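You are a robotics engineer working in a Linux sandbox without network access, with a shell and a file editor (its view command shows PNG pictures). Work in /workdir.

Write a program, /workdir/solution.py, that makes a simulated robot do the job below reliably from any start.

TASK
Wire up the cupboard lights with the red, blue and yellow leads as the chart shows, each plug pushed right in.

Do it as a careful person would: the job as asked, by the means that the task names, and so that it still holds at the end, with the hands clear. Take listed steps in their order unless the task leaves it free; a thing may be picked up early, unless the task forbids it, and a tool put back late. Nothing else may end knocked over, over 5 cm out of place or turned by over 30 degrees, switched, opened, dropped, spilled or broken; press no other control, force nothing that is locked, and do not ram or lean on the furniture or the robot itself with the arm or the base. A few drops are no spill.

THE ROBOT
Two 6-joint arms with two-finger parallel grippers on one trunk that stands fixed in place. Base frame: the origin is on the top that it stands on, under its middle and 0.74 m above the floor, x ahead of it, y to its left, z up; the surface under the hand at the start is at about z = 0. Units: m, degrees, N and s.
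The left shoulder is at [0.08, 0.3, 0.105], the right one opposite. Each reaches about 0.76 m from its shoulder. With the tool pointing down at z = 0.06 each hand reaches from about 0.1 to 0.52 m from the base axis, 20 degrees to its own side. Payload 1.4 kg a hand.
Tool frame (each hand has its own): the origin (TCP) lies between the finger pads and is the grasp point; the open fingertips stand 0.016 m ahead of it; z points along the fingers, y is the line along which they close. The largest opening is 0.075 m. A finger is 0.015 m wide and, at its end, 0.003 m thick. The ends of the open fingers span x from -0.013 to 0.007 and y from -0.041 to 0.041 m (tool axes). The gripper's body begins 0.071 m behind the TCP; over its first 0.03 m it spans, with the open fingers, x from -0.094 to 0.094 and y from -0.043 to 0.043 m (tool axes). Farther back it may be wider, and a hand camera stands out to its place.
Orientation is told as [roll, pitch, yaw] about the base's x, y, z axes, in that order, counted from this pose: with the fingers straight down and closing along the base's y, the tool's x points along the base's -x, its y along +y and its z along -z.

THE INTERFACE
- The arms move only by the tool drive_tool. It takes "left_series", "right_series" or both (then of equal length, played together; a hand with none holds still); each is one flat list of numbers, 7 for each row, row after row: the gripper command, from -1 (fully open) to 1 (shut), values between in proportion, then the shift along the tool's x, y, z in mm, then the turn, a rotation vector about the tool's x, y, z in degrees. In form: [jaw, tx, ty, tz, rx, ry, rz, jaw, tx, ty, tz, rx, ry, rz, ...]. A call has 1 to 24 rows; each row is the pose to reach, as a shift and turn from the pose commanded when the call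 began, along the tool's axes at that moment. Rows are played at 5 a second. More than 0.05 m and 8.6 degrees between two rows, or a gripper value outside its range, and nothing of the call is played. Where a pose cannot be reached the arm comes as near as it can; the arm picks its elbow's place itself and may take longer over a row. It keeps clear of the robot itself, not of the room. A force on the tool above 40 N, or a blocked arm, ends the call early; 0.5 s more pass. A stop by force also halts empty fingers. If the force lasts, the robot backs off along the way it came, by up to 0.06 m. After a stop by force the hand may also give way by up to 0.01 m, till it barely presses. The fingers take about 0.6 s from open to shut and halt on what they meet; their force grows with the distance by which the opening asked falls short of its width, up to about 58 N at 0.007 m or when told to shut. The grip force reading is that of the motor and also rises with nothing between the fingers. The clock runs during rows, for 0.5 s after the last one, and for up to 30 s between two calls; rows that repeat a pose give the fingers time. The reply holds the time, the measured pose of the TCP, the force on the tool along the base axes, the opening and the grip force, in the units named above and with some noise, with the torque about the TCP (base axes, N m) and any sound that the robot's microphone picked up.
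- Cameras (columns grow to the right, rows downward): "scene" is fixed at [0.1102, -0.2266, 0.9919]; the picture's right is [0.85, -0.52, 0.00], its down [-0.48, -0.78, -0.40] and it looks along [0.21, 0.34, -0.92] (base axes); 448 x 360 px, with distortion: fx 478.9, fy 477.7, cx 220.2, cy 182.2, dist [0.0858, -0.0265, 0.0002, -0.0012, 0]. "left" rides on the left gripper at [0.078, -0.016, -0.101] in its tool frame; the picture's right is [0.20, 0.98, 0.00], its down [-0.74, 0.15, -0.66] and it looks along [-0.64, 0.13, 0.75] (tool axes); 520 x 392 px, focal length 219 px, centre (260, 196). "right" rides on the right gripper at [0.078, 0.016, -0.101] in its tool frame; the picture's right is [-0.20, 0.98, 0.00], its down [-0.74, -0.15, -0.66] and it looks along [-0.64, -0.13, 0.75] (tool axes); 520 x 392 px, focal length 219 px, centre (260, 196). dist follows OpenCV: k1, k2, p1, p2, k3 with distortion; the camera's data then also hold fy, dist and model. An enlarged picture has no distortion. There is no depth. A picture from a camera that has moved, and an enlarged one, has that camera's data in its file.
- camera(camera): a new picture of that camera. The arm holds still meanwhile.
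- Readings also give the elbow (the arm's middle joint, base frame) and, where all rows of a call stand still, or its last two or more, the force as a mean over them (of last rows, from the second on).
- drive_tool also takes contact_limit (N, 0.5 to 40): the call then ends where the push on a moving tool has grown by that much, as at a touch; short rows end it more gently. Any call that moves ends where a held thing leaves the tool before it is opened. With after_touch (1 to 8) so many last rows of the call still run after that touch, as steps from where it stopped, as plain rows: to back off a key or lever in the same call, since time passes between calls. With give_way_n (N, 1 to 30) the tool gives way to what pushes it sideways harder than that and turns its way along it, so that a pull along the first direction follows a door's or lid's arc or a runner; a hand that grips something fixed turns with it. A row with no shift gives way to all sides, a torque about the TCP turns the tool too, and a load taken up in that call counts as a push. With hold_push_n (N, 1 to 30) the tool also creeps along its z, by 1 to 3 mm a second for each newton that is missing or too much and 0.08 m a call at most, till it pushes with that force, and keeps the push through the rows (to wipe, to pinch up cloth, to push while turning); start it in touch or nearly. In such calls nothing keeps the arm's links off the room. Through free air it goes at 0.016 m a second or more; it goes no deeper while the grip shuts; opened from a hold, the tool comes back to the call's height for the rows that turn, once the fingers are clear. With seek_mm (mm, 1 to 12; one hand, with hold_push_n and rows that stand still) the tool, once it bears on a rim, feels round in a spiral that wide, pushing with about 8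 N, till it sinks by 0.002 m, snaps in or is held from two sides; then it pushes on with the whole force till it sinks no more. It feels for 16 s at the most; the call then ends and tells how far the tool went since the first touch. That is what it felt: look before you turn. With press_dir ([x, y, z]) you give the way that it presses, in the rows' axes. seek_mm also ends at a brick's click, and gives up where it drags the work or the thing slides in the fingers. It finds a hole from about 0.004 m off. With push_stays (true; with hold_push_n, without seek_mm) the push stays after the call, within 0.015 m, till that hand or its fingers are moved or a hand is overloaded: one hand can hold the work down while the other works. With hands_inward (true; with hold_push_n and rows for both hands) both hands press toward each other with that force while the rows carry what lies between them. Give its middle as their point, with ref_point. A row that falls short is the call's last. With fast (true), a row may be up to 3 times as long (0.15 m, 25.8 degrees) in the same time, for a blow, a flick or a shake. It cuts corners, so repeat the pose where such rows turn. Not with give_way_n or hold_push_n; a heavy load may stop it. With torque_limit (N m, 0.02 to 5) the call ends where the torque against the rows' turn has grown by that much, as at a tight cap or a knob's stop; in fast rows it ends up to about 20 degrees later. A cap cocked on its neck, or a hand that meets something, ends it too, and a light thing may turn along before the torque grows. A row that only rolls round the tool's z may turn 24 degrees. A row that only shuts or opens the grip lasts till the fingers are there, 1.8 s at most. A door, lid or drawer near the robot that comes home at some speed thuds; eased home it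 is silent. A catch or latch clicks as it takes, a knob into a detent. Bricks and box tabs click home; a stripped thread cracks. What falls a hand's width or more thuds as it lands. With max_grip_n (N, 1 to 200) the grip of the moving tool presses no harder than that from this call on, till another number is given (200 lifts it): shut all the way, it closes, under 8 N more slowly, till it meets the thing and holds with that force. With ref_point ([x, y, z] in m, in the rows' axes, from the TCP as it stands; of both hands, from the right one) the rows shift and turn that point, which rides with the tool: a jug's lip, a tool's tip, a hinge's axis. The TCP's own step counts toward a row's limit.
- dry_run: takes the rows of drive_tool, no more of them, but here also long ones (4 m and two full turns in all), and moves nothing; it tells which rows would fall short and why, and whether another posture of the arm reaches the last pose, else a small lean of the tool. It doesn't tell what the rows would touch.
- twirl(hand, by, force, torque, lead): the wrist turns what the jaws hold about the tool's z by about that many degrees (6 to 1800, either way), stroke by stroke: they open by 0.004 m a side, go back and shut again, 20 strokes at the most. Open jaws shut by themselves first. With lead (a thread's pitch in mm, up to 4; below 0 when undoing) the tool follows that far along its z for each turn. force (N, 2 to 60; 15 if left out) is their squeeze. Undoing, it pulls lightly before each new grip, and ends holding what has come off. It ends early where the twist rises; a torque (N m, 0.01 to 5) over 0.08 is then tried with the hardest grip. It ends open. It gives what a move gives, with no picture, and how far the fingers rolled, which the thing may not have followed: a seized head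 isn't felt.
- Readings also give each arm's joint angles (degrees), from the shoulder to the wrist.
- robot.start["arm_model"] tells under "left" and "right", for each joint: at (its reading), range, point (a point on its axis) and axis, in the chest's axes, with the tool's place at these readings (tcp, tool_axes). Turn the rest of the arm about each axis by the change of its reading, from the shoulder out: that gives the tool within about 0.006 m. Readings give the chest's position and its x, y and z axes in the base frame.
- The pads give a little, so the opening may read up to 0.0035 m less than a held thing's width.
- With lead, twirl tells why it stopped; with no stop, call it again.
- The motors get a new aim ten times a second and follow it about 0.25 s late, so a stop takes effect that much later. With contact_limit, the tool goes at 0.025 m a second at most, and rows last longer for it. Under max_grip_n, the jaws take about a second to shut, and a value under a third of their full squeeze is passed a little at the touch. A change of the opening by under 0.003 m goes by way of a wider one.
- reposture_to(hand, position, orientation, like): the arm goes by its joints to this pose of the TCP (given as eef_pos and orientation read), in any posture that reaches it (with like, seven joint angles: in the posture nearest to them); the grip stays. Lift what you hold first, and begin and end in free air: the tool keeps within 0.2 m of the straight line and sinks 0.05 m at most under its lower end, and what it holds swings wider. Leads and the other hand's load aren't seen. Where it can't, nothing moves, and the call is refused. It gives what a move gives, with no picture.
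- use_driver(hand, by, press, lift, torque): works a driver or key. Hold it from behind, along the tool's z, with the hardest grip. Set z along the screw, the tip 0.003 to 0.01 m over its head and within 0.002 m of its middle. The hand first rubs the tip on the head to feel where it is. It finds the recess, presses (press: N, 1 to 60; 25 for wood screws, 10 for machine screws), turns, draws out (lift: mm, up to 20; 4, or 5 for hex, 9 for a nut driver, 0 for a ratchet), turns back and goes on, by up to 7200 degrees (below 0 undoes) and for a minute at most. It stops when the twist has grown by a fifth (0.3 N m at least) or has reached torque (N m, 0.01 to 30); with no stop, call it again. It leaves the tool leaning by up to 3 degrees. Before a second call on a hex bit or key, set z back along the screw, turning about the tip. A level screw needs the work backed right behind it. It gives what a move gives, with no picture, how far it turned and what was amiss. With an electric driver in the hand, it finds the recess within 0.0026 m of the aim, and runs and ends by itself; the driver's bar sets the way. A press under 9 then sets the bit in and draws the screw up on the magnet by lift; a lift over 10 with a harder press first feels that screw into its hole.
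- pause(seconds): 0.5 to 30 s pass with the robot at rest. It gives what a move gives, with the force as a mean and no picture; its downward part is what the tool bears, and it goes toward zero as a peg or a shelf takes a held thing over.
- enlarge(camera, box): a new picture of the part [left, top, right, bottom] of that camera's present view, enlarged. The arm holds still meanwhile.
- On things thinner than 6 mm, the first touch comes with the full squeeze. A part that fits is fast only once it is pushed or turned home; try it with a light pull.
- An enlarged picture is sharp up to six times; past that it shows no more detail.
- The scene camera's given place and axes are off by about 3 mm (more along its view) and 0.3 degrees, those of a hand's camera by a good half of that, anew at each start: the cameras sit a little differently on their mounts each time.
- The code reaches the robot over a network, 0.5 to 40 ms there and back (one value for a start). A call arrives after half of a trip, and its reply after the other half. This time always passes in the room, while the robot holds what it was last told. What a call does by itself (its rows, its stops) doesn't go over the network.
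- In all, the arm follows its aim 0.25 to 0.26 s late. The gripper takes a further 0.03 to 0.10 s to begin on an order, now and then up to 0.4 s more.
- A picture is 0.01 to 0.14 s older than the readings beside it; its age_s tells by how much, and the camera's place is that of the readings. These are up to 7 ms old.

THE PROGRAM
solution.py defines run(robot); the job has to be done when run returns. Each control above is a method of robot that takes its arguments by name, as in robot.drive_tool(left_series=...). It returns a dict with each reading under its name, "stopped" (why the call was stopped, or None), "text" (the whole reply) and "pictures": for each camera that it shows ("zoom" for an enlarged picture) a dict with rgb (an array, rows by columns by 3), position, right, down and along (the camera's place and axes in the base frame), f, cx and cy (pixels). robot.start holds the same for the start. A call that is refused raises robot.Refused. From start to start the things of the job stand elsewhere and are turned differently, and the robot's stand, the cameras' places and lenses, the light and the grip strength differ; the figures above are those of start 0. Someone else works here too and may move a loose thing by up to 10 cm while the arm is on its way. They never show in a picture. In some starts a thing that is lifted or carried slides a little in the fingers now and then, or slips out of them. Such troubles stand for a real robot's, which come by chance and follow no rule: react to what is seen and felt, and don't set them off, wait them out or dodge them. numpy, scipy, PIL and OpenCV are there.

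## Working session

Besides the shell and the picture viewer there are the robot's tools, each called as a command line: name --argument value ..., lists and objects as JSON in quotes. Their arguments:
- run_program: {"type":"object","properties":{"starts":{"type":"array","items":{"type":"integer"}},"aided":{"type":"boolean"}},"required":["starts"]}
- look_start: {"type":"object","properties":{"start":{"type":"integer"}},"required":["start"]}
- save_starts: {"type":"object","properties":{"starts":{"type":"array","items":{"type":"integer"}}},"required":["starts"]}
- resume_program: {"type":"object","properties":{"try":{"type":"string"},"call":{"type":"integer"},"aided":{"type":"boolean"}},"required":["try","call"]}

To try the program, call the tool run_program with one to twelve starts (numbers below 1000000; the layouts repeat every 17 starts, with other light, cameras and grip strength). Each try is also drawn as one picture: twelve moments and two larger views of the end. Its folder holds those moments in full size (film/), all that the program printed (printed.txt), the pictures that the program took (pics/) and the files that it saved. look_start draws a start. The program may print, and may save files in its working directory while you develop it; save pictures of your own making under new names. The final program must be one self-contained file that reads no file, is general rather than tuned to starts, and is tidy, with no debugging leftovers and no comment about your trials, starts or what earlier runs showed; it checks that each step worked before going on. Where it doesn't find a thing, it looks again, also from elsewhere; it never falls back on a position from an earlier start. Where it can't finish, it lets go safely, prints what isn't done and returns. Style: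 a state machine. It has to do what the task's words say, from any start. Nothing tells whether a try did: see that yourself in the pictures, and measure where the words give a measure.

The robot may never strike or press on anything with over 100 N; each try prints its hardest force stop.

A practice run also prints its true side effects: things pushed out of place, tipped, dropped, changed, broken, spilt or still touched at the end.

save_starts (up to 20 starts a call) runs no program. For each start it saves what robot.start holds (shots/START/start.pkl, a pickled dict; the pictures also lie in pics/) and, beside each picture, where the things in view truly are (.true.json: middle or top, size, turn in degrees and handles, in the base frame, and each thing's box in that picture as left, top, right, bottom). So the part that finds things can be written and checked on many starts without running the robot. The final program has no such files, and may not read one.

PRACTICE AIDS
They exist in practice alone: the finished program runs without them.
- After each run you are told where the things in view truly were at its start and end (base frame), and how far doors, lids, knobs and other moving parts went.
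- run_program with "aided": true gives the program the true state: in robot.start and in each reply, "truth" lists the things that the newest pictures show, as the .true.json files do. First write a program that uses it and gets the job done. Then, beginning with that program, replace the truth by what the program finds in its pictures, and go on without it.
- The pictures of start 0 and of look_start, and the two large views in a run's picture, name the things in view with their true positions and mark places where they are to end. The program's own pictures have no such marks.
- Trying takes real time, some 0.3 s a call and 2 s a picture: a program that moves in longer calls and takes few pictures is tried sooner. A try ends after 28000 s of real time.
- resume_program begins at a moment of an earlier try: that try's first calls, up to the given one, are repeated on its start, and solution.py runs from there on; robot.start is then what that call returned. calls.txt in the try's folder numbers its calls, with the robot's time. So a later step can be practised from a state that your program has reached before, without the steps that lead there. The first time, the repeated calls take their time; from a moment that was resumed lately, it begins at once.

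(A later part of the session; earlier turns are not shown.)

```bash
cd /workdir && cat src/e_arm.py src/f_plan.py
```

```text
# ---------------------------------------------------------------- the arms

JOINTS = [0, 1, 3, 4, 5, 6]
LAG_UP = np.array([0.27, 0.85, 0.65, 0.5, 0.5, 0.5]) * DEG  # how far a rising joint trails its command
LAG_DOWN = np.array([0.27, 0.95, 0.95, 0.6, 0.45, 0.45]) * DEG
OFFSET_DOUBT = np.array([1.0, 1.0, 1.2, 2.0, 2.0, 2.0]) * DEG  # of the joints' readings: what stays ...
SLACK_DOUBT = np.array([0.3, 0.15, 0.2, 0.45, 0.45, 0.45]) * DEG  # ... and what changes as they move
STIFFNESS = np.array([80.0, 80.0, 80.0, 14.0, 10.0, 10.0])  # N m per radian
WIDEST = 75 * MM


class Hindered(Exception):
    """A move ended before its goal."""


class Chain:
    """An arm's kinematics in the robot's base frame."""

    def __init__(self, model, chest):
        self.zero = np.array(model["at"])[JOINTS] * DEG
        self.limits = np.array(model["range"])[JOINTS] * DEG
        self.points = np.array(model["point"])[JOINTS] + chest
        self.axes = np.array(model["axis"])[JOINTS]
        self.axes /= norm(self.axes)[:, None]
        self.tool = Pose(np.add(model["tcp"], chest), Rotation.from_matrix(np.array(model["tool_axes"]).T).as_matrix())

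    def links(self, joints):
        link = Pose(np.zeros(3))
        for point, axis, angle in zip(self.points, self.axes, joints - self.zero):
            R = turn(axis * angle)
            link = link @ Pose(point - R @ point, R)
            yield link

    def pose(self, joints):
        return list(self.links(joints))[-1] @ self.tool

    def slopes(self, joints, place):
        """How a pose at this place, which rides with the tool, steps as each joint turns."""
        links = list(self.links(joints))
        points = np.array([link @ point for link, point in zip(links, self.points)])
        axes = np.array([link.R @ axis for link, axis in zip(links, self.axes)])
        return np.vstack([np.cross(axes, place - points).T, axes.T])

    def solve(self, goal, joints):
        for _ in range(40):
            pose = self.pose(joints)
            slopes = self.slopes(joints, pose.p)
            change = np.linalg.solve(slopes.T @ slopes + 1e-6 * np.eye(6), slopes.T @ pose.step_to(goal))
            joints = joints + change / max(1, abs(change).max() / (15 * DEG))
            if abs(change).max() < 1e-5:
                break
        return joints

    def margin(self, joints):
        return min((joints - self.limits[:, 0]).min(), (self.limits[:, 1] - joints).min())


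class Calibration:
    """A Kalman filter for the base's pose in the board's frame and the errors of the joint readings."""

    def __init__(self, base):
        self.reset(base)

    def reset(self, base):
        self.base = base
        self.errors = np.zeros(24)  # for each hand: six offsets, then six slacks
        doubt = np.r_[25 * MM, 25 * MM, 1 * MM, 0.2 * DEG, 0.2 * DEG, 4 * DEG, np.tile(np.r_[OFFSET_DOUBT, SLACK_DOUBT], 2)]
        self.doubt = np.diag(doubt ** 2)

    def joint_errors(self, side):
        return self.errors.reshape(2, 2, 6)[side].sum(axis=0)

    def loosen(self, side, travel):
        kept = 0.9 * np.exp(-abs(travel) / (3 * DEG))
        scale, slack = np.ones(30), slice(12 + 12 * side, 18 + 12 * side)
        scale[slack] = kept
        self.errors *= scale[6:]
        self.doubt *= np.outer(scale, scale)
        self.doubt[slack, slack] += np.diag((1 - kept ** 2) * SLACK_DOUBT ** 2)

    def camera(self, arm):
        """The pose of an arm's camera, and how it steps with the filter's state."""
        joints = arm.joints + self.joint_errors(arm.side)
        camera = arm.chain.pose(joints) @ arm.mount
        pose = self.base @ camera
        slopes = np.zeros((6, 30))
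        slopes[:, :6] = np.eye(6)
        slopes[:3, 3:6] = -skew(pose.p)
        by_joint = np.kron(np.eye(2), self.base.R) @ arm.chain.slopes(joints, camera.p)
        slopes[:, 6 + 12 * arm.side:18 + 12 * arm.side] = np.tile(by_joint, 2)
        return pose, slopes

    def learn(self, arm, seen, information, gradient):
        """Takes in a sighting, which put the arm's camera at the pose seen."""
        base, errors, change = self.base, self.errors, np.zeros(30)
        for _ in range(3):
            pose, slopes = self.camera(arm)
            gain = self.doubt @ slopes.T @ np.linalg.inv(np.eye(6) + information @ slopes @ self.doubt @ slopes.T)
            change = gain @ (gradient - information @ (seen.step_to(pose) - slopes @ change))
            self.base, self.errors = Pose(change[:3], turn(change[3:6])) @ base, errors + change[6:]
        doubt = self.doubt - gain @ information @ slopes @ self.doubt
        self.doubt = (doubt + doubt.T) / 2


class Arm:
    """One arm with its gripper and camera. Its goals and poses are in the board's frame."""

    def __init__(self, robot, hand, calibration):
        self.robot, self.hand, self.side, self.calibration = robot, hand, HANDS.index(hand), calibration
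        self.chain = Chain(robot.start["arm_model"][hand], robot.start["chest position"])
        self.joints = self.chain.zero
        self.read(robot.start)
        self.outward = 1 - 2 * self.side  # along y, to the arm's own side
        self.aim = self.joints  # the joint angles last commanded ...
        self.adrift = False  # ... unless a row has fallen short
        self.opening = WIDEST
        self.picture = robot.start["pictures"][hand]
        self.mount = self.chain.pose(self.joints).inverse() @ camera_pose(self.picture)

    def read(self, reply):
        roll, pitch, yaw = np.array(reply[self.hand + "_orientation"]) * DEG
        tool = Pose(reply[self.hand + "_eef_pos"], pointing(yaw, pitch, roll))
        joints = self.chain.solve(tool, np.array(reply[self.hand + "_joint angles"])[JOINTS] * DEG)
        self.calibration.loosen(self.side, joints - self.joints)
        self.joints, self.reply = joints, reply
        self.gap = reply[self.hand + "_finger_gap"]
        self.force = self.calibration.base.R @ reply[self.hand + "_contact_force"]

    @property
    def pose(self):
        return self.calibration.base @ self.chain.pose(self.joints + self.calibration.joint_errors(self.side))

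    def readings_at(self, goal):
        """What the joints will read with the tool at the goal."""
        errors = self.calibration.joint_errors(self.side)
        return self.chain.solve(self.calibration.base.inverse() @ goal, self.joints + errors) - errors

    def series(self, aims):
        """The rows that take the tool from its present command through these joint angles."""
        origin, rows = self.chain.pose(self.aim).inverse(), []
        for aim in aims:
            row = origin @ self.chain.pose(aim)
            rows += [1 - 2 * self.opening / WIDEST, *row.p / MM, *turn_vector(row.R) / DEG]
        return {self.hand + "_series": [float(n) for n in rows]}

    def reaches(self, *goals):
        """Whether the tool gets to the goals in easy postures, with room to spare towards the robot's body."""
        aims = []
        for goal in goals:
            aims.append(self.readings_at(goal.shifted(-X * 8 * MM)))
            if (self.chain.margin(aims[-1]) < 4 * DEG or aims[-1][2] < 28 * DEG
                    or goal.p[1] * self.outward < -70 * MM):
                return False
        return "fall short" not in self.robot.dry_run(**self.series(aims))["text"]

    def drive(self, aims, **options):
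        """Commands these joint angles in turn."""
        for first in range(0, len(aims), 24):
            self.read(self.robot.drive_tool(**self.series(aims[first:first + 24]), **options))
            short = "out of reach" in self.reply["text"]
            if short or self.reply["stopped"]:
                self.aim, self.adrift = self.joints, not self.reply["stopped"]
                raise Hindered
            self.aim = aims[first:first + 24][-1]

    def lag(self, travel, now):
        """How far the command must lead joints that travel so far."""
        return np.where(abs(travel) < 0.06 * DEG, now, np.where(travel > 0, LAG_UP, -LAG_DOWN))

    def move(self, *goals, stride=25 * MM, rest=4, **options):
        """Goes through the goals on straight lines."""
        aims, pose, joints, lag = [], self.pose, self.joints, self.aim - self.joints
        for goal in goals:
            step = pose.step_to(goal)
            count = int(max(norm(step[:3]) / stride, norm(step[3:]) / (5 * DEG))) + 1
            for share in np.arange(1, count + 1) / count:
                ahead = self.readings_at(pose.stepped(step * share))
                lag = self.lag(ahead - joints, lag)
                joints = ahead
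                aims.append(joints + lag)
            pose = goal
        self.drive(self.playable(aims + aims[-1:] * rest), **options)

    def travel(self, *goals):
        """A move that ends in free air, where the command can't be far from the readings."""
        self.move(*goals, stride=40 * MM, rest=3)
        if self.adrift:
            self.aim = self.joints + np.clip(self.aim - self.joints, -1.2 * LAG_DOWN, 1.2 * LAG_UP)

    def playable(self, aims):
        """The aims, with more put between those that are too far apart for one row."""
        rows = []
        for start, end in zip([self.aim] + aims, aims):
            step = self.chain.pose(start).step_to(self.chain.pose(end))
            count = int(max(norm(step[:3]) / (45 * MM), norm(step[3:]) / (8 * DEG))) + 1
            rows += [start + (end - start) * k / count for k in range(1, count + 1)]
        return rows

    def nudge(self, point, place):
        """Brings a point of the tool to a place nearby with the first three joints, sparing the slack wrist."""
        slopes = self.chain.slopes(self.joints, self.chain.pose(self.joints) @ point)[:3, :3]
        travel = np.r_[np.linalg.solve(slopes, (place - self.pose @ point) @ self.calibration.base.R), np.zeros(3)]
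        lag = self.aim - self.joints
        needed = self.lag(travel, lag)
        lag = np.where(lag * needed > 0.6 * needed ** 2, lag, needed)
        self.drive(self.playable([self.joints + lag + travel * share for share in (0.3, 0.65, 1, 1, 1)]))

    def ease(self, aim, rest=2):
        """Shifts the command gently to joint angles nearby."""
        self.drive(self.playable([self.aim + (aim - self.aim) * share for share in (0.3, 0.65, 1)] + [aim] * rest))

    def load(self, point, force):
        """How far the command must lead the joints for a point of the tool to push with a force."""
        slopes = self.chain.slopes(self.joints, self.chain.pose(self.joints) @ point)[:3]
        return force @ self.calibration.base.R @ slopes / STIFFNESS

    def grip(self, opening):
        self.opening = opening
        self.drive([self.aim] * 3)

    def view(self, picture):
        """The picture as a view, its pose set right by the board's marks where they show."""
        pose, slopes = self.calibration.camera(self)
        view, doubt = View(picture, pose), slopes @ self.calibration.doubt @ slopes.T
        sighting = sight_board(view, doubt, 5 if np.trace(doubt[:3, :3]) > (6 * MM) ** 2 else 2)
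        if sighting:
            self.calibration.learn(self, view.pose, *sighting)
            view.pose = self.calibration.camera(self)[0]
        return view

    def look(self):
        return self.view(self.robot.camera(camera=self.hand)["pictures"][self.hand])

    def zoom(self, place, width):
        """An enlarged view round a place, so many pixels of the whole picture wide."""
        whole = View(self.picture, self.calibration.camera(self)[0])
        half = whole.size * width / whole.size[0] / 2
        middle = np.clip(whole.project(place), half, whole.size - half)
        box = [int(round(n)) for n in (*middle - half, *middle + half)]
        return self.view(self.robot.enlarge(camera=self.hand, box=box)["pictures"]["zoom"])


# ---------------------------------------------------------------- what to do next

FINGERTIP = np.array([-3.5, 0, 16]) * MM  # the fingers' leading corner, in the tool's frame
LEAN = -15 * DEG  # the pitch of a grasp that keeps the gripper off the board while a plug goes in
UPRIGHT = 8 * DEG  # that of a grasp close to the robot's body
LEADS = {colour: sorted(sockets, key=SOCKETS.get) for colour, *sockets in CHART}  # sockets from right to left
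SWEEP = {"red": (30, 30), "blue": (130, 30)}  # how far to the right and left of its sockets a lead needs room, in mm


@dataclass
class Errand:
    """One end of a lead, how it is taken, and where it goes: into its socket, or else to a spot."""

    colour: str
    socket: str
    arm: Arm
    plug: Pose = None
    pitch: float = LEAN
    opening: float = 24 * MM
    pinch: Pose = None  # where the lead is taken if its plug can't be
    spot: Pose = None
    held: Pose = None  # the plug in the tool's frame, while it is in the fingers
    snapped: bool = False

    def laid_at(self, spot):
        """The tool's pose as it leaves the end at a spot."""
        if self.pinch is None:
            return grasp(spot, self.pitch)
        pinch = spot @ self.plug.inverse() @ self.pinch
        return fingers_at(pinch.p + 3 * MM * Z, pinch.heading)


def fingers_at(place, yaw, pitch=0.0):
    R = pointing(yaw, pitch)
    return Pose(place - R @ FINGERTIP, R)


def grasp(plug, pitch=LEAN):
    below = 1.5 * MM if pitch < 0 else 4 * MM
    return fingers_at(plug @ (-14.5 * MM * X) - below * Z, plug.heading, pitch)


def clearance(tool, opening, obstacles):
    """The least gap between the obstacles and the gripper, the room between its fingers included."""
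    x, y, z = (tool.inverse() @ obstacles[:, :3]).T / MM
    up, half = 16 - z, opening / MM / 2
    thickness = np.maximum(3 + 0.18 * up, 0.47 * up - 3.4)
    fingers = np.max([0.8 * (-3.5 - x) - 0.6 * up, x - 7 - 0.2 * up, abs(y) - half - thickness, -up - 2, up - 87], axis=0)
    body = np.max([abs(x) - 94, abs(y) - max(43, half + 27), 87 - up], axis=0)
    return (np.minimum(fingers, body) * MM - obstacles[:, 3]).min(initial=1)


def gap(some, others):
    """The least gap between two sets of balls."""
    return (norm(some[:, None, :3] - others[:, :3]) - some[:, 3:] - others[:, 3]).min(initial=1)


def covered(place, colour, margin=0.0):
    """Whether a plug that lies here is in the way of a lead, or will be under its loop."""
    right, left = (socket_place(name)[1] for name in LEADS[colour])
    return (right - SWEEP[colour][0] * MM - margin < place[1] < left + SWEEP[colour][1] * MM + margin
            and place[0] > -140 * MM - margin)


class Planner:
    """Chooses the next errand for the bench as it lies."""

    def __init__(self, arms, bench, tries):
        self.arms, self.bench, self.tries, self.hard = arms, bench, tries, bench.hard()
        self.brush = 3 * MM * tries["stuck"]  # how far the fingers may push loose things aside

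    def open_ends(self, colour):
        """The loose ends of a lead with their sockets; none unless all were found."""
        sockets, ends = [name for name in LEADS[colour] if name not in self.bench.seated], self.bench.ends(colour)
        return list(zip(ends, sockets)) if len(ends) == len(sockets) else []

    def arms_for(self, socket):
        """The arm that serves a socket, then the other."""
        return self.arms if SOCKETS[socket] > 0 else self.arms[::-1]

    def next_errand(self, colour):
        """Clears the way for a lead, then brings its ends within reach, then plugs them in."""
        ends = self.open_ends(colour)
        for later in list(LEADS)[list(LEADS).index(colour) + 1:] if ends else []:
            for end, socket in self.in_the_way(later, colour):
                if self.tries[socket, "shift"] < 5 and (errand := self.shift(later, end, socket)):
                    return errand
        errands = []
        for end, socket in ends:
            if errand := self.by_plug(colour, end, socket, self.arms_for(socket)[:1], [LEAN]):
                errands.append(errand)
            elif self.tries[socket, "shift"] < 10 and (errand := self.shift(colour, end, socket)):
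                return errand
        return max(errands, key=self.urgency, default=None)

    def in_the_way(self, later, colour):
        """The ends of a later lead that must give way to this one. Of a short lead, the far end goes first."""
        ends = self.open_ends(later)
        near = [end.place for end, _ in ends if covered(end.place, colour)]
        return [(end, socket) for end, socket in ends if covered(end.place, colour)
                or end.place[1] > socket_place(socket)[1] + 15 * MM and any(norm(end.place - place) < 0.14 for place in near)]

    def urgency(self, errand):
        """First the socket with no other plug lying before it, then the one beside a plug that is in."""
        home = socket_place(errand.socket)
        lane = balls(home * (0, 1, 0) - np.outer(np.arange(0, 90, 10) * MM, X), 0)
        beside = min((norm(home - socket_place(name)) for name in self.bench.seated), default=0)
        return min(gap(lane, self.bench.loose_plugs(errand.plug)), 20 * MM), -beside

    def room(self, tool, opening, hard, plugs, leads):
        """How much room the gripper has to spare as it comes down to a pose."""
        way = min(clearance(tool.shifted(Z * height * MM), opening, hard) for height in (0, 40, 90))
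        loose = min(clearance(tool, opening, plugs) - 2 * MM, clearance(tool, opening, leads) - 0.5 * MM)
        return min(way - 4 * MM, loose + self.brush)

    def by_plug(self, colour, end, socket, arms, pitches):
        if end.plug is None or self.tries[socket, "grasp"] >= 3:
            return None
        own = end.plug @ np.outer(np.arange(10, -45, -5) * MM, X)
        obstacles = self.hard, self.bench.loose_plugs(end.plug), self.bench.leads(colour, own)
        for arm, pitch in product(arms, pitches):
            tool = grasp(end.plug, pitch)
            opening = next((o for o in np.array([32, 28, 24, 21]) * MM if self.room(tool, o, *obstacles) > 0), None)
            if opening and arm.reaches(tool.shifted(Z * 90 * MM), tool):
                return Errand(colour, socket, arm, end.plug, pitch, opening)
        return None

    def by_lead(self, colour, end, socket):
        """Errands that pinch the lead, beginning with those nearest to its plug."""
        if end.strand is None:
            return
        onward = end.strand[0] - end.strand[6]
        plug = end.plug or lying(end.strand[0] + 1.5 * onward, np.arctan2(onward[1], onward[0]))
        nearest = (39 + 12 * (self.tries[socket, "pinch"] % 3)) * MM
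        for k in range(3, min(70, len(end.strand) - 4)):
            if norm(end.strand[k] - plug.p) < nearest:
                continue
            tangent = end.strand[k - 3] - end.strand[k + 3]
            leads = self.bench.leads(colour, end.strand[max(k - 10, 0):k + 11])
            for swing in np.array([0, -15, 15, 180]) * DEG:
                pinch = Pose(end.strand[k] * (1, 1, 0), turn(Z * (np.arctan2(tangent[1], tangent[0]) + swing)))
                tool = fingers_at(pinch.p, pinch.heading)
                if abs(pinch.heading) < 100 * DEG and self.room(tool, 18 * MM, self.hard, self.bench.loose_plugs(end.plug), leads) > 0:
                    for arm in self.arms_for(socket):
                        if arm.reaches(tool.shifted(Z * 90 * MM), tool):
                            yield Errand(colour, socket, arm, plug, 0.0, 18 * MM, pinch)

    def shift(self, colour, end, socket):
        """An errand that takes an end to a better spot on the bench."""
        direct = self.by_plug(colour, end, socket, self.arms_for(socket), [LEAN, UPRIGHT])
        for errand in chain([direct] if direct else [], islice(self.by_lead(colour, end, socket), 0, 4, 3)):
            errand.spot = self.free_spot(errand, end)
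            if errand.spot:
                return errand
        return None

    def free_spot(self, errand, end):
        """A spot near the errand's socket where its plug will be easy to take when its turn comes."""
        colour, home = errand.colour, socket_place(errand.socket)[1]
        partner = next(name for name in LEADS[colour] if name != errand.socket)
        lane, fixed = socket_place(partner)[1], partner in self.bench.seated
        others = [other.place for other in self.bench.ends(colour) if norm(other.place - end.place) > 15 * MM]
        anchor = max(others, key=lambda other: norm(other - end.place), default=socket_place(partner) + MIDDLE)
        earlier = [lead for lead in list(LEADS)[:list(LEADS).index(colour)] if not set(LEADS[lead]) <= set(self.bench.seated)]
        plugs = self.bench.loose_plugs(end.plug)
        leads = self.bench.leads(colour, end.place[None], 70 * MM)
        tail = norm(errand.pinch.p - errand.plug.p) if errand.pinch else 0
        spots = []
        for x, y, heading in product(np.arange(-45, -190, -8) * MM, np.arange(-252, 253, 6) * MM, np.arange(-2, 3) * 0.4):
            apart = (y - anchor[1]) * np.sign(home - lane)
            stretch = np.hypot(x - anchor[0], apart) - abs(home - lane) - 50 * MM
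            cost = np.hypot((x + 60 * MM) / 2, y - home) + 0.3 * np.hypot(x - end.place[0], y - end.place[1]) + 0.04 * abs(heading)
            cost += 5 * max(60 * MM - apart, 0) + (10 if fixed else 0.3) * max(stretch, 0)
            cost += 3 * max(30 * MM - abs(y - lane), 0) * (x > -0.12)
            if any(covered((x, y), lead, 12 * MM) for lead in earlier):
                cost += 0.2 if errand.pinch else 1
            spots.append((cost, (x, y), heading))
        server, best, least = self.arms_for(errand.socket)[0], None, 0.8
        for cost, middle, heading in sorted(spots):
            if cost > least:
                break
            spot = lying(middle, heading)
            spare = min(self.room(grasp(spot), 24 * MM, self.hard, plugs, leads), gap(plug_balls(spot), np.vstack([plugs, leads])))
            cost += 8 * max(4 * MM + 0.12 * tail - spare, 0) + 20 * max(-spare, 0)
            last = errand.laid_at(spot)
            if (cost < least - 4 * MM and clearance(last, errand.opening, self.hard) > 4 * MM
                    and errand.arm.reaches(last) and server.reaches(grasp(spot))):
                best, least = spot, cost
        return best
```

```bash
cd /workdir && cat src/g_job.py
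```

```text
# ---------------------------------------------------------------- the job

BOARD_AHEAD = Pose([-0.38, -0.06, 0])  # the search for the board begins at arm's length ahead of the base
LOOKOUTS = (  # for the left hand, mirrored for the right: x, y, z in mm, then yaw and pitch in degrees
    (-110, 160, 160, 0, -8),
    (-190, 130, 150, -10, 0),
    (-80, 240, 160, 0, -10),
)
PARKING = (-90, 245, 160, 0, -10)
CARRYING_HEIGHT = 50 * MM
SURVEYS, MISHAPS = 50, 25  # at the most


class State(Enum):
    FIND_BOARD = auto()
    SURVEY = auto()
    PLAN = auto()
    TAKE_LEAD = auto()
    LAY_LEAD = auto()
    TAKE_PLUG = auto()
    LAY_PLUG = auto()
    CARRY = auto()
    AIM = auto()
    PUSH = auto()
    LET_GO = auto()
    TAKE_IN_SOCKET = auto()
    INSPECT = auto()
    RECOVER = auto()
    FINISH = auto()
    DONE = auto()


def station(arm, x, y, z, yaw, pitch):
    return Pose(np.array([x, y * arm.outward, z]) * MM, pointing(yaw * arm.outward * DEG, pitch * DEG))


def lead_of(socket):
    return next(colour for colour, sockets in LEADS.items() if socket in sockets)


class Job:
    """The state machine: each state is a method that returns the next state."""

    def __init__(self, robot):
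        self.robot = robot
        self.calibration = Calibration(BOARD_AHEAD)
        self.arms = [Arm(robot, hand, self.calibration) for hand in HANDS]
        self.sighted = set()  # the arms whose cameras have had a good view of the board
        self.seated = {}  # socket: colour
        self.tries = Counter()
        self.planner = self.errand = None

    def run(self):
        state = State.FIND_BOARD
        while state is not State.DONE:
            self.tries[state] += 1
            try:
                state = getattr(self, state.name.lower())()
            except (Hindered, self.robot.Refused):
                state = State.RECOVER if self.tries[State.RECOVER] < MISHAPS else State.FINISH

    @property
    def colour(self):
        """The first lead that isn't plugged in at both ends."""
        return next((colour for colour, sockets in LEADS.items() if not set(sockets) <= set(self.seated)), None)

    # ---- looking

    def find_board(self):
        pictures = [arm.picture for arm in self.arms]
        for lookout in LOOKOUTS:
            for shift in product((0, 70 * MM, -70 * MM), repeat=2):
                self.calibration.reset(BOARD_AHEAD.shifted([*shift, 0]))
                if max([arm.view(picture).marks for arm, picture in zip(self.arms, pictures)]) >= 7:
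                    return State.SURVEY
            self.calibration.reset(BOARD_AHEAD)
            for arm in self.arms:
                arm.travel(station(arm, *lookout))
            pictures = [self.robot.camera(camera=hand)["pictures"][hand] for hand in HANDS]
        print("The board was not found.")
        return State.FINISH

    def survey(self):
        """Looks at the bench from one lookout after another, till all loose plugs are found."""
        if self.colour is None:
            return State.INSPECT
        if self.tries[State.SURVEY] > SURVEYS:
            return State.FINISH
        self.errand, views, stuck = None, [], self.tries["stuck"]
        for lookout in np.add(LOOKOUTS, (-10 * stuck, 5 * stuck, -8 * stuck, 0, 0)):
            for arm in self.arms:
                arm.opening = WIDEST
                with suppress(Hindered):
                    arm.travel(station(arm, *lookout))
                view = arm.look()
                if view.marks >= 6:
                    self.sighted.add(arm)
                views += [view] if arm in self.sighted else []
            self.planner = Planner(self.arms, Bench(views, self.seated), self.tries)
            plugs = sum(end.plug is not None for colour in LEADS for end, _ in self.planner.open_ends(colour))
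            if len(self.sighted) == 2 and plugs + len(self.seated) == 2 * len(LEADS) and not stuck:
                break
        return State.PLAN

    def plan(self):
        self.errand = self.planner.next_errand(self.colour) if len(self.sighted) == 2 else None
        if self.errand is None:
            self.tries["stuck"] += 1
            for socket in LEADS[self.colour]:
                self.tries[socket, "grasp"] = 0
            return State.SURVEY if self.tries["stuck"] < 4 else State.FINISH
        self.tries["stuck"] = 0
        self.make_way(self.errand.arm)
        self.errand.arm.opening = self.errand.opening
        return State.TAKE_LEAD if self.errand.pinch else State.TAKE_PLUG

    def make_way(self, arm):
        """Parks the other arm, and brings this one to where it can turn freely."""
        for each, place in ((self.arms[1 - arm.side], PARKING), (arm, LOOKOUTS[0])):
            if norm(each.pose.p - station(each, *place).p) > 15 * MM:
                each.travel(station(each, *place))

    # ---- shifting an end by its lead

    def take_lead(self):
        errand, arm = self.errand, self.errand.arm
        self.tries[errand.socket, "pinch"] += 1
        pinch = errand.pinch
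        arm.travel(fingers_at(pinch.p + Z * 90 * MM, pinch.heading))
        for height in (40 * MM, 12 * MM):
            arm.move(fingers_at(pinch.p + Z * height, pinch.heading))
            pinch = follow_lead(arm.look(), errand.colour, pinch)
            if pinch is None:
                return State.RECOVER
        arm.move(fingers_at(pinch.p - Z * 2 * MM, pinch.heading), stride=3 * MM)
        with suppress(Hindered):  # a lead that settles between the pads is reported as lost
            arm.grip(LEAD_GRIP)
        arm.grip(LEAD_GRIP)
        return State.LAY_LEAD if arm.gap < 9 * MM else State.RECOVER

    def lay_lead(self):
        """Lifts the lead just enough to take the weight off its plug, and draws it to the spot."""
        errand, arm = self.errand, self.errand.arm
        self.count_shift()
        last = errand.laid_at(errand.spot)
        lift = Z * np.clip(0.4 * norm(errand.pinch.p - errand.plug.p), 22 * MM, 50 * MM)
        arm.move(arm.pose.shifted(lift), last.shifted(lift), last, stride=10 * MM)
        self.open_and_rise(14 * MM)
        return State.SURVEY

    def count_shift(self):
        self.tries[self.errand.socket, "shift"] += 1
        self.tries[self.errand.socket, "grasp"] = 0

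    # ---- handling a plug

    def take_plug(self):
        errand, arm = self.errand, self.errand.arm
        self.tries[errand.socket, "grasp"] += 1
        plug = errand.plug
        arm.travel(grasp(plug, errand.pitch).shifted(Z * 90 * MM))
        for height in np.array([42, 14, 0, 10, 0]) * MM:
            arm.move(grasp(plug, errand.pitch).shifted(Z * height), stride=25 * MM if height else 4 * MM)
            plug = follow_plug(arm.look(), errand.colour, plug)
            if plug is None:
                return State.RECOVER
            miss = (grasp(plug, errand.pitch) @ FINGERTIP - arm.pose @ FINGERTIP) @ plug.R
            if np.all(abs(miss) < np.array([3, 3.5, 2.5]) * MM):
                break
        if not self.close_on(plug):
            return State.RECOVER
        return State.LAY_PLUG if errand.spot else State.CARRY

    def close_on(self, plug):
        """Grips a plug. Returns whether its body is squarely between the fingers."""
        errand, arm = self.errand, self.errand.arm
        errand.held = arm.pose.inverse() @ plug
        arm.grip(0)
        if abs(arm.gap - 12 * MM) < 1.8 * MM and self.measure_hold(GRIPPED)[0] > 0.5:
            return True
        errand.held = None
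        return False

    def measure_hold(self, freedom):
        """Finds the plug in the fingers. Returns how well it fits and how it has stepped."""
        errand, arm = self.errand, self.errand.arm
        view = arm.zoom(arm.pose @ errand.held @ MIDDLE, 110)
        expected = arm.pose @ errand.held
        plug, share = locate_plug(view, errand.colour, expected, freedom, 6 * MM, -arm.outward)
        errand.held = arm.pose.inverse() @ plug
        return share, expected.step_to(plug)

    def hold_is_true(self):
        share, step = self.measure_hold(CARRIED)
        return share > 0.5 and norm(step[:3]) < 1.5 * MM and norm(step[3:]) < 4 * DEG

    def lay_plug(self):
        errand, arm = self.errand, self.errand.arm
        last, here = errand.laid_at(errand.spot), arm.pose
        lifted = last.shifted(Z * (CARRYING_HEIGHT - PLUG_WIDTH / 2))
        arm.move(Pose([*here.p[:2], lifted.p[2]], here.R), lifted, last.shifted(Z * 14 * MM), stride=18 * MM)
        arm.look()
        arm.move(last.shifted(Z * 0.5 * MM))
        self.count_shift()
        self.open_and_rise(24 * MM)
        return State.SURVEY

    def open_and_rise(self, opening, height=90 * MM):
        arm, self.errand.held = self.errand.arm, None
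        arm.grip(opening)
        arm.travel(arm.pose.shifted(Z * 25 * MM), arm.pose.shifted(Z * (height - arm.pose.p[2] + 16 * MM)))

    def tip_at(self, depth, rise=0.0):
        """The tool's pose with the held plug in line with its socket and the pin's tip at this depth."""
        return Pose(socket_place(self.errand.socket) + X * depth + Z * rise - TIP) @ self.errand.held.inverse()

    def carry(self):
        """Brings the plug before its socket, high enough to pass over the leads that are plugged in."""
        errand, arm = self.errand, self.errand.arm
        plug, home = arm.pose @ errand.held, socket_place(errand.socket)
        height = CARRYING_HEIGHT if abs(plug.p[1] - home[1]) > 60 * MM else home[2] + 3 * MM
        drawn_back = Pose([min(plug.p[0], -40 * MM), plug.p[1], height], plug.R) @ errand.held.inverse()
        ready = self.tip_at(-32 * MM, height - home[2])
        arm.move(arm.pose.shifted(Z * (height - plug.p[2])), drawn_back, ready, self.tip_at(-22 * MM, MM), stride=14 * MM)
        self.tries[errand.socket, "aim"] = 0
        return State.AIM

    def tip_miss(self):
        """Where the held plug's tip is, from the mouth of its socket."""
        return self.errand.arm.pose @ self.errand.held @ TIP - socket_place(self.errand.socket)

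    def aim(self):
        """Leads the pin into the mouth of its socket, with a look after each step."""
        errand, arm = self.errand, self.errand.arm
        self.tries[errand.socket, "aim"] += 1
        if self.tries[errand.socket, "aim"] > 4:
            return State.RECOVER
        arm.look()
        arm.move(self.tip_at(-14 * MM))
        arm.look()
        for depth in np.array([-8, -4, -1, 1.5]) * MM:
            if depth in (-8 * MM, -1 * MM) and not self.hold_is_true():
                return State.RECOVER
            arm.nudge(errand.held @ TIP, socket_place(errand.socket) + X * depth)
            arm.look()
        return State.PUSH if norm(self.tip_miss()[1:]) < 1.2 * MM else self.back_off()

    def back_off(self):
        self.errand.arm.ease(self.errand.arm.joints)
        self.errand.arm.move(self.tip_at(-22 * MM), stride=8 * MM)
        return State.AIM

    def push(self):
        """Pushes along the pin ever harder, keeping the plug straight, till it snaps in."""
        errand, arm = self.errand, self.errand.arm
        tip, axes = errand.held @ TIP, self.tip_at(0).R
        trim, errand.snapped = arm.aim - arm.joints, False
        for count, force in enumerate((2, 5, 8, 11, 14, 19, 24)):
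            straight = arm.readings_at(Pose(arm.pose @ tip - axes @ tip, axes))
            trim = trim + (0.6 * (straight - arm.joints) if count else 0)
            centring = -self.tip_miss() * (0, 1, 1) * 0.3 / MM
            with suppress(Hindered):
                arm.ease(straight + trim + arm.load(tip, X * force + centring), rest=3)
            errand.snapped, stopped = "snap" in arm.reply.get("heard", ""), arm.reply["stopped"]
            arm.look()
            if errand.snapped or self.tip_miss()[0] > PIN_LENGTH - 1.5 * MM:
                return State.LET_GO
            if stopped or norm(self.tip_miss()[1:]) > 2.5 * MM:
                break
        return self.back_off()

    def let_go(self):
        errand, arm = self.errand, self.errand.arm
        arm.ease(arm.joints)
        errand.held = None
        arm.grip(24 * MM)
        arm.move(arm.pose.shifted(Z * 40 * MM - X * 8 * MM))
        return self.check_socket() or self.go_on()

    def go_on(self):
        self.open_and_rise(24 * MM, 110 * MM)
        return State.SURVEY

    def check_socket(self):
        """Looks at the plug in the errand's socket. Returns None if it is right in, else the state that mends it."""
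        errand, arm = self.errand, self.errand.arm
        home = Pose(socket_place(errand.socket))
        self.seated.pop(errand.socket, None)
        for shift in ((0, 0, 0), (-15, 0, 15), (5, -10 * arm.outward, 15)):
            if any(shift):
                arm.move(grasp(home).shifted((Z * 40 + shift) * MM))
            arm.look()
            plug, share = locate_plug(arm.zoom(home @ MIDDLE, 110), errand.colour, home, SOCKETED, 8 * MM)
            if share > 0.55 and plug.p[0] > -1.8 * MM:
                self.seated[errand.socket] = errand.colour
                return None
            if share > 0.55 and self.tries[errand.socket, "again"] < 3:
                errand.plug = plug
                return State.TAKE_IN_SOCKET
        if errand.snapped and share > 0.3:
            self.seated[errand.socket] = errand.colour
            return None
        return self.go_on()

    def take_in_socket(self):
        """Takes hold of a plug that stands out of its socket."""
        errand, arm = self.errand, self.errand.arm
        self.tries[errand.socket, "again"] += 1
        for height in (14 * MM, 0):
            arm.move(grasp(errand.plug).shifted(Z * height))
            arm.look()
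        self.tries[errand.socket, "aim"] = 0
        return State.PUSH if self.close_on(errand.plug) else State.RECOVER

    # ---- ending

    def inspect(self):
        """Checks that no plug has been drawn out since it went in."""
        for socket in sorted(self.seated, key=SOCKETS.get):
            arm, above = self.planner.arms_for(socket)[0], grasp(Pose(socket_place(socket))).shifted(Z * 45 * MM - X * 8 * MM)
            if self.errand.arm is not arm:
                self.open_and_rise(24 * MM, 110 * MM)
                self.make_way(arm)
            self.errand = Errand(lead_of(socket), socket, arm, snapped=True)
            arm.opening = 24 * MM
            arm.travel(above)
            if mending := self.check_socket():
                return mending
        return State.FINISH

    def recover(self):
        """After a mishap: puts down a plug that is still held, or else lets go where the hand is."""
        errand = self.errand
        if errand is None:
            return State.SURVEY if self.sighted else State.FIND_BOARD
        arm, held, errand.held = errand.arm, errand.held, None
        if held and arm.gap > 3 * MM:
            arm.ease(arm.joints)
            if arm.pose.p[2] > 30 * MM and (arm.pose @ held).p[0] > -30 * MM:
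                arm.move(arm.pose.shifted(-X * 30 * MM))
            errand.spot = errand.spot or self.planner.free_spot(errand, End(errand.plug @ MIDDLE, errand.plug, None))
            if errand.spot:
                return State.LAY_PLUG
        self.open_and_rise(errand.opening, max(90 * MM, arm.pose.p[2]))
        return State.SURVEY

    def finish(self):
        for arm in self.arms:
            try:
                arm.grip(max(arm.opening, 24 * MM))
                arm.travel(Pose([*arm.pose.p[:2], max(arm.pose.p[2], 120 * MM)], arm.pose.R), station(arm, *PARKING))
            except (Hindered, self.robot.Refused):
                print(f"The {arm.hand} arm could not be parked.")
        missing = [f"{colour} lead in {socket}" for colour, sockets in LEADS.items() for socket in sockets if socket not in self.seated]
        print("Not done: " + ", ".join(missing) if missing else "All six plugs are pushed right in.")
        return State.DONE


def run(robot):
    Job(robot).run()
```

```bash
cd /workdir && cat dev/tplan.py dev/tlay.py dev/mkS.py dev/logger.py dev/sv.py mk.sh; ls dev; ls -la /tmp/S.pkl; ls runs
```

```text
exec(open('/workdir/dev/lib.py').read()); exec(open('/workdir/dev/drawb.py').read())
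S=pickle.load(open('/tmp/S.pkl','rb')); ims=[]
for s in sorted(S):
    d=S[s]; st=pickle.load(open('shots/%d/start.pkl'%(s-17),'rb'))
    class Rb:
        start=st; n=0
        @staticmethod
        def dry_run(**k): Rb.n+=1; return dict(text='')
    cal=Calibration(Pose(*d['base'])); arms=[Arm(Rb,h,cal) for h in HANDS]
    vs=[View(d['views'][i][2],Pose(*d['views'][i][3])) for i in (0,3,6,9)]
    B=Bench(vs,{}); im,f=draw_bench(B,vs,.6,s-17); t0=time.time(); tries=Counter(); out=[]
    for step in range(16):
        col=next((c for c in LEADS if any(n not in B.seated for n in LEADS[c])),None)
        if not col: break
        e=Planner(arms,B,tries).next_errand(col)
        if not e: out.append('NONE '+col); break
        if e.spot:
            tries[e.socket,'shift']+=1
            src=e.pinch.p if e.pinch else e.plug@MIDDLE
            out.append('%s%s%s%d%s>(%d,%d,%d)'%(e.colour[0],e.arm.hand[0].upper(),'pinch%d/'%(norm(e.pinch.p-e.plug.p)/MM) if e.pinch else '',e.opening/MM,'U' if e.pitch>0 else '',*((e.spot@MIDDLE)[:2]/MM),e.spot.heading/DEG))
            cv2.line(im,f(src),f(e.spot@MIDDLE),(255,128,255),1); cv2.arrowedLine(im,f(e.spot@(-X*.025)),f(e.spot@TIP),(255,0,255),2)
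            B.plugs[e.colour]=[p for p in B.plugs[e.colour] if p is not e.plug]+[e.spot]
        else:
            out.append('%s%s%d'%(e.colour[0],e.arm.hand[0].upper(),e.opening/MM)); B.plugs[e.colour]=[p for p in B.plugs[e.colour] if p is not e.plug]; B.seated[e.socket]=e.colour
        if e.pinch: B.plugs[e.colour]=[p for p in B.plugs[e.colour] if p is e.spot or norm(p.p-e.plug.p)>.03]
        if e.plug: B.strands[e.colour]=[x for x in (q[norm(q-e.plug.p)>.06] for q in B.strands[e.colour]) if len(x)>8]
    print(s-17,' '.join(out),'%.1fs'%(time.time()-t0),Rb.n); ims.append(im)
tile(ims,4)
exec(open('/workdir/dev/lib.py').read())
S=pickle.load(open('/tmp/S.pkl','rb')); ims=[]; k=1.3
print([(i,v[0],v[1],np.round(v[3][0]/MM)) for i,v in enumerate(S[17]['views'])])
for s in sorted(S):
    d=S[s]; vs=[View(v[2],Pose(*v[3])) for v in d['views']]
    xs=np.arange(10,-200,-1/k)*MM; ys=np.arange(60,-240,-1/k)*MM
    P=np.stack(np.broadcast_arrays(xs[:,None],ys[None],.005),-1); out=np.zeros(P.shape,np.float32); best=np.zeros(P.shape[:2])
    for v in vs:
        px=v.project(P); res=v.shows(px,3)*v.f/np.maximum(v.depth(P),.05)/(abs(P[...,1]-v.pose.p[1])+.3); m=res>best; best[m]=res[m]; out[m]=v.sample(v.rgb,px)[m]
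    im=np.clip(out*1.3,0,255).astype(np.uint8); cv2.putText(im,str(s-17),(4,im.shape[0]-6),0,.6,(0,255,0),1); ims.append(im)
tile(ims,4)
exec(open('/workdir/dev/lib.py').read())
S={}
for d in sorted(glob.glob('runs/009_*')+glob.glob('runs/010_*')):
    s=int(d.split('start')[1]); log=pickle.load(open(d+'/log.pkl','rb')); notes=pickle.load(open(d+'/notes.pkl','rb'))
    base=Pose(*notes[-1]['base']); vs=[]; tr={}
    for n in notes[:-1]:
        name,k,o=log[n['call']]; pic=list(o['pictures'].values())[0]
        vs.append((k['camera'],name,{a:pic[a] for a in('rgb','f','cx','cy')},n['pose']))
        for t in o.get('truth',[]):
            if t['name'].endswith('plug'): tr[tuple(t['centre'])]=(t['name'].split()[0],base@np.array(t['centre']),t['yaw'])
    S[s]=dict(views=vs,truth=list(tr.values()),base=(base.p,base.R))
pickle.dump(S,open('/tmp/S.pkl','wb'))
print([v[2]['rgb'].shape for v in S[17]['views']][:3])


import pickle as _pickle, traceback as _tb
np.set_printoptions(precision=1, suppress=True, linewidth=220)
LOG, NOTES, TRACE = [], [], []
def _t(*a): TRACE.append(' '.join(str(x) for x in (len(LOG) - 1, *a)))
def _pp(p): return '%s h%.0f' % (p.p / MM, p.heading / DEG) if p is not None else None
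class _Logged:
    def __init__(s, robot):
        s._r = robot; s.start = robot.start; s.Refused = robot.Refused; LOG.append(('start', {}, robot.start))
    def __getattr__(s, name):
        f = getattr(s._r, name)
        def call(**k):
            try: o = f(**k)
            except s.Refused as e: _t('REFUSED', name, e); LOG.append((name, k, dict(refused=str(e)))); raise
            LOG.append((name, k, dict(o, pictures={n: {a: b for a, b in p.items() if a != 'rgb'} for n, p in o.get('pictures', {}).items()})))
            if name == 'dry_run' and 'short' in o['text']: _t('    dry', o['text'][:130])
            return o
        return call
def _wrap(owner, name, after):
    f = getattr(owner, name) if owner else globals()[name]
    def g(*a, **k):
        try: r = f(*a, **k)
        except Hindered: after('HINDERED', *a); raise
        after(r, *a); return r
    setattr(owner, name, g) if owner else globals().__setitem__(name, g)
def _tool(a):
    p = a.pose; return '%s %s %s' % (a.hand[0], (p @ FINGERTIP) / MM, Rotation.from_matrix(p.R @ np.diag([-1., 1, -1])).as_euler('xyz', degrees=True))
JOB = []
def _tip(a):
    e = JOB[0].errand if JOB else None
    if e and e.held and e.arm is a and not e.spot:
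        p = a.pose @ e.held; return 'tip %s %s' % ((p @ TIP - socket_place(e.socket)) / MM, turn_vector(p.R) / DEG)
    return ''
def _drove(r, a, *_):
    _t('    drive', _tool(a), 'F', a.force, 'lag', (a.aim - a.joints) / DEG, 'gap %.1f' % (a.gap / MM), a.reply.get('heard', ''), a.reply['stopped'] or '', 'SHORT ' + a.reply['text'][:200] if 'out of reach' in a.reply['text'] else '')
def _viewed(v, a, *_):
    NOTES.append(dict(call=len(LOG) - 1, hand=a.hand, pose=(v.pose.p, v.pose.R), base=(a.calibration.base.p, a.calibration.base.R)))
    _t('    view', v.marks, _tool(a), _tip(a))
def _located(r, v, c, exp, *_):
    NOTES[-1].update(plug=(r[0].p, r[0].R), colour=c); s = exp.step_to(r[0])
    _t('    locate', _pp(r[0]), 'share %.2f' % r[1], 'step', s[:3] / MM, s[3:] / DEG)
def _followed(r, v, c, p):
    if r: NOTES[-1].update(plug=(r.p, r.R), colour=c)
    _t('    follow', _pp(r))
def _planned(e, P, c):
    B = P.bench; NOTES.append(dict(call=len(LOG) - 1, seated=dict(B.seated), errand=e and dict(spot=e.spot and (e.spot.p, e.spot.R), src=(e.pinch or e.plug).p)))
    _t('    plugs', {k: [_pp(p) for p in v] for k, v in B.plugs.items()})
    _t('  ERRAND', e and '%s %s %s plug %s open %.0f pitch %.0f pinch %s tail %.0f spot %s' % (e.colour, e.socket, e.arm.hand, _pp(e.plug), e.opening / MM, e.pitch / DEG, _pp(e.pinch), norm(e.pinch.p - e.plug.p) / MM if e.pinch else 0, _pp(e.spot)))
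_wrap(Arm, 'drive', _drove); _wrap(Arm, 'view', _viewed); _wrap(None, 'locate_plug', _located)
_wrap(None, 'follow_plug', _followed); _wrap(None, 'follow_lead', lambda r, *a: _t('    lead', _pp(r))); _wrap(Planner, 'next_errand', _planned)
_wrap(Job, '__init__', lambda r, j, *a: JOB.append(j))
for _s in State:
    if _s is not State.DONE: _wrap(Job, _s.name.lower(), lambda r, j, n=_s.name: _t('STATE', n, '->', getattr(r, 'name', r)))
_run = run
def run(robot):
    try: _run(_Logged(robot))
    except Exception: print(_tb.format_exc())
    finally:
        _pickle.dump(LOG, open('log.pkl', 'wb')); _pickle.dump(NOTES, open('notes.pkl', 'wb')); open('trace.txt', 'w').write('\n'.join(TRACE) + '\n')
# sv.py run cols [from to]: the first right/left survey view before each errand, cropped to the bench
exec(open('/workdir/dev/lib.py').read()); exec(open('/workdir/dev/drawb.py').read())
R=Run(sys.argv[1]); cols=int(sys.argv[2]); lo,hi=(int(sys.argv[3]),int(sys.argv[4])) if len(sys.argv)>3 else (0,9999); ims=[]; last=0
k=float(sys.argv[5]) if len(sys.argv)>5 else .8
for n in R.notes:
    if 'errand' not in n: continue
    cs=[c for c in R.N if last<c<=n['call'] and R.N[c]['pose'][0][2]>.2 and R.log[c][0]=='camera']; last=n['call']
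    if not(lo<=n['call']<=hi) or not cs: continue
    cs=[c for c in cs if c>=cs[-1]-12][:2]
    xs=np.arange(40,-230,-1/k)*MM; ys=np.arange(300,-320,-1/k)*MM
    P=np.stack(np.broadcast_arrays(xs[:,None],ys[None],.005),-1); out=np.zeros(P.shape,np.float32); best=np.zeros(P.shape[:2])
    for c in cs:
        v=R.view(c); px=v.project(P); res=v.shows(px)/(abs(P[...,1]-v.pose.p[1])+.2); m=res>best; best[m]=res[m]; out[m]=v.sample(v.rgb,px)[m]
    im=np.clip(out*1.3,0,255).astype(np.uint8); f=lambda p:(int(round((300-p[1]/MM)*k)),int(round((40-p[0]/MM)*k)))
    e=n['errand']
    if e:
        cv2.circle(im,f(e['src']),4,(0,255,0),1)
        if e['spot']: sp=Pose(*e['spot']); cv2.arrowedLine(im,f(sp@(-X*.025)),f(sp@TIP),(255,0,255),1)
    cv2.putText(im,str(n['call']),(4,im.shape[0]-6),0,.5,(0,255,0),1); ims.append(im)
tile(ims,cols)
#!/bin/sh
cd /workdir; cat src/[a-y]_*.py "$@" dev/logger.py > solution.py; python3 -c "import ast;ast.parse(open('solution.py').read())"
aims.py
ba0.py
ba1.py
base.py
cam.py
drawb.py
e1.py
e2.py
e3.py
ed.py
fing.py
fk1.py
grid.py
kin.py
lib.py
logger.py
mkS.py
mv.py
ov.sh
plugcal.py
plugdims.py
plugview.py
pv.py
stiff.py
sv.py
tdbg.py
tlay.py
tplan.py
tq.py
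tr.sh
track.py
x1.py
x2.py
x3.py
x4.py
x5.py
x6.py
xlib.py
-rw-r--r-- 1 agent agent 124817123 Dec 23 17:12 /tmp/S.pkl
002_start1
003_start0
004_start3
005_start1
005_start14
005_start8
006_start14
007_start14
008_start14
009_start17
009_start18
009_start19
009_start20
009_start21
009_start22
009_start23
009_start24
009_start25
010_start26
010_start27
010_start28
010_start29
010_start30
010_start31
010_start32
010_start33
011_start14
012_start14
012_start16
013_start6
014_start0
014_start1
014_start2
014_start3
014_start4
014_start5
```

```bash
cd /workdir && cat dev/lib.py dev/drawb.py dev/ed.py; python3 dev/tlay.py
```

```text
import glob,pickle,sys,time,json
exec(''.join(open(f).read() for f in sorted(glob.glob('/workdir/src/[a-y]_*.py'))),globals())
np.set_printoptions(precision=2,suppress=True,linewidth=200)
def misses_of(v,c,p,side=0):
    pl,o,n=plug_outline(v,p,side); sc=v.f/v.depth(p.p)*MM
    m,met=edge_misses(v,c,o,n,max(.7*sc,2),max(.4*sc,2)); return o,m/sc,met
def crop_plug(v,c,p,text='',side=0,size=400,half=26):
    sc=v.f/v.depth(p.p)*MM; px=v.project(p@(-X*.017)); K=size/(2*half*sc); h=size/2
    im=cv2.warpAffine(v.rgb.astype(np.uint8),np.array([[K,0,h-K*(px[0]-.5)],[0,K,h-K*(px[1]-.5)]]),(size,size),flags=cv2.INTER_CUBIC)
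    o,m,met=misses_of(v,c,p,side)
    for q,k in zip(o,met): cv2.circle(im,tuple(np.round(((q-px)*K+h)*16).astype(int)),10,(0,255,0) if k else (255,0,255),-1,cv2.LINE_AA,4)
    cv2.drawMarker(im,tuple(np.round((v.project(p@(X*PIN_LENGTH))-px)*K+h).astype(int)),(0,255,255),cv2.MARKER_CROSS,6)
    return label(im,text)
def draw_plug(im,view,plug,k=1,col=(0,255,0)):
    pl,o,n=plug_outline(view,plug)
    for p in o[::2]: cv2.circle(im,tuple(np.round((p*k-.5)*16).astype(int)),8,col,-1,cv2.LINE_AA,4)
    p=view.project(plug@(X*PIN_LENGTH)); cv2.drawMarker(im,tuple(np.round(p*k-.5).astype(int)),(0,255,255),cv2.MARKER_CROSS,6)
def tile(ims,cols,out='v/a.png'):
    ims=list(ims)
    while len(ims)%cols: ims.append(ims[0]*0)
    cv2.imwrite(out,np.vstack([np.hstack(ims[i:i+cols]) for i in range(0,len(ims),cols)])[...,::-1])
def label(im,t):
    im=np.ascontiguousarray(im[::-1,::-1]); cv2.putText(im,str(t),(4,16),0,.55,(0,255,0),1); return im
class Run:
    def __init__(s,run):
        s.d='/workdir/runs/'+run; s.log=pickle.load(open(s.d+'/log.pkl','rb')); s.notes=pickle.load(open(s.d+'/notes.pkl','rb'))
        s.N={n['call']:n for n in s.notes if 'pose' in n}
        files=sorted((f for f in glob.glob(s.d+'/pics/*.png') if not f.split('/')[-1].startswith('000')),key=lambda f:int(f.split('/')[-1].split('_')[0]))
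        s.file=dict(zip([i for i,(n,k,o) in enumerate(s.log) if n in('camera','enlarge')],files))
    def picture(s,c):
        return dict(list(s.log[c][2]['pictures'].values())[0],rgb=np.ascontiguousarray(cv2.imread(s.file[c])[...,::-1]))
    def view(s,c): return View(s.picture(c),Pose(*s.N[c]['pose']))
    def truth(s,c,what='plug'):
        base=Pose(*s.N[c]['base']); return [(t['name'],np.round(base@np.array(t['centre'])/MM),t.get('tilt')) for t in s.log[c][2].get('truth',[]) if what in t['name']]
def draw_bench(B,views,k=1.0,text=''):
    xs=np.arange(70,-300,-1/k)*MM; ys=np.arange(330,-330,-1/k)*MM
    P=np.stack(np.broadcast_arrays(xs[:,None],ys[None],.003),-1); out=np.zeros(P.shape,np.float32); best=np.zeros(P.shape[:2])
    for v in views:
        px=v.project(P); res=v.shows(px)/(abs(P[...,1]-v.pose.p[1])+.2)*(v.pose.p[0]+1); m=res>best; best[m]=res[m]; out[m]=v.sample(v.rgb,px)[m]
    im=np.clip(out*1.2,0,255).astype(np.uint8)
    f=lambda p:(int(round((330-p[1]/MM)*k)),int(round((70-p[0]/MM)*k)))
    for c in TINTS:
        for s in B.strands[c]:
            for p in s[::2]: cv2.circle(im,f(p),0,(255,255,255),-1)
        for p in B.plugs[c]: cv2.arrowedLine(im,f(p@(-X*.025)),f(p@(X*.012)),(0,255,0),1,tipLength=.25)
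        for e in B.ends(c):
            if e.plug is None or e.strand is None: cv2.circle(im,f(e.place),8,(255,0,255) if e.plug is None else (0,255,255),1)
    cv2.putText(im,str(text),(4,im.shape[0]-6),0,.5,(0,255,0),1)
    return im,f
class F:
    def __init__(s,p): s.p='/workdir/'+p; s.s=open(s.p).read()
    def __enter__(s): return s
    def __exit__(s,t,*a):
        if t is None: open(s.p,'w').write(s.s)
    def rep(s,a,b):
        assert s.s.count(a)==1,(s.s.count(a),a); s.s=s.s.replace(a,b)
    def between(s,a,b,new):
        i=s.s.index(a); j=s.s.index(b,i); s.s=s.s[:i]+new+s.s[j:]
[(0, 'left', 'camera', array([-215.,  133.,  263.])), (1, 'left', 'enlarge', array([-215.,  133.,  263.])), (2, 'left', 'enlarge', array([-215.,  133.,  263.])), (3, 'right', 'camera', array([-215., -134.,  261.])), (4, 'right', 'enlarge', array([-216., -134.,  261.])), (5, 'right', 'enlarge', array([-216., -134.,  261.])), (6, 'left', 'camera', array([-191.,  179.,  243.])), (7, 'left', 'enlarge', array([-191.,  179.,  243.])), (8, 'left', 'enlarge', array([-191.,  179.,  243.])), (9, 'right', 'camera', array([-192., -180.,  241.])), (10, 'right', 'enlarge', array([-192., -180.,  241.])), (11, 'right', 'enlarge', array([-192., -180.,  241.]))]
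```

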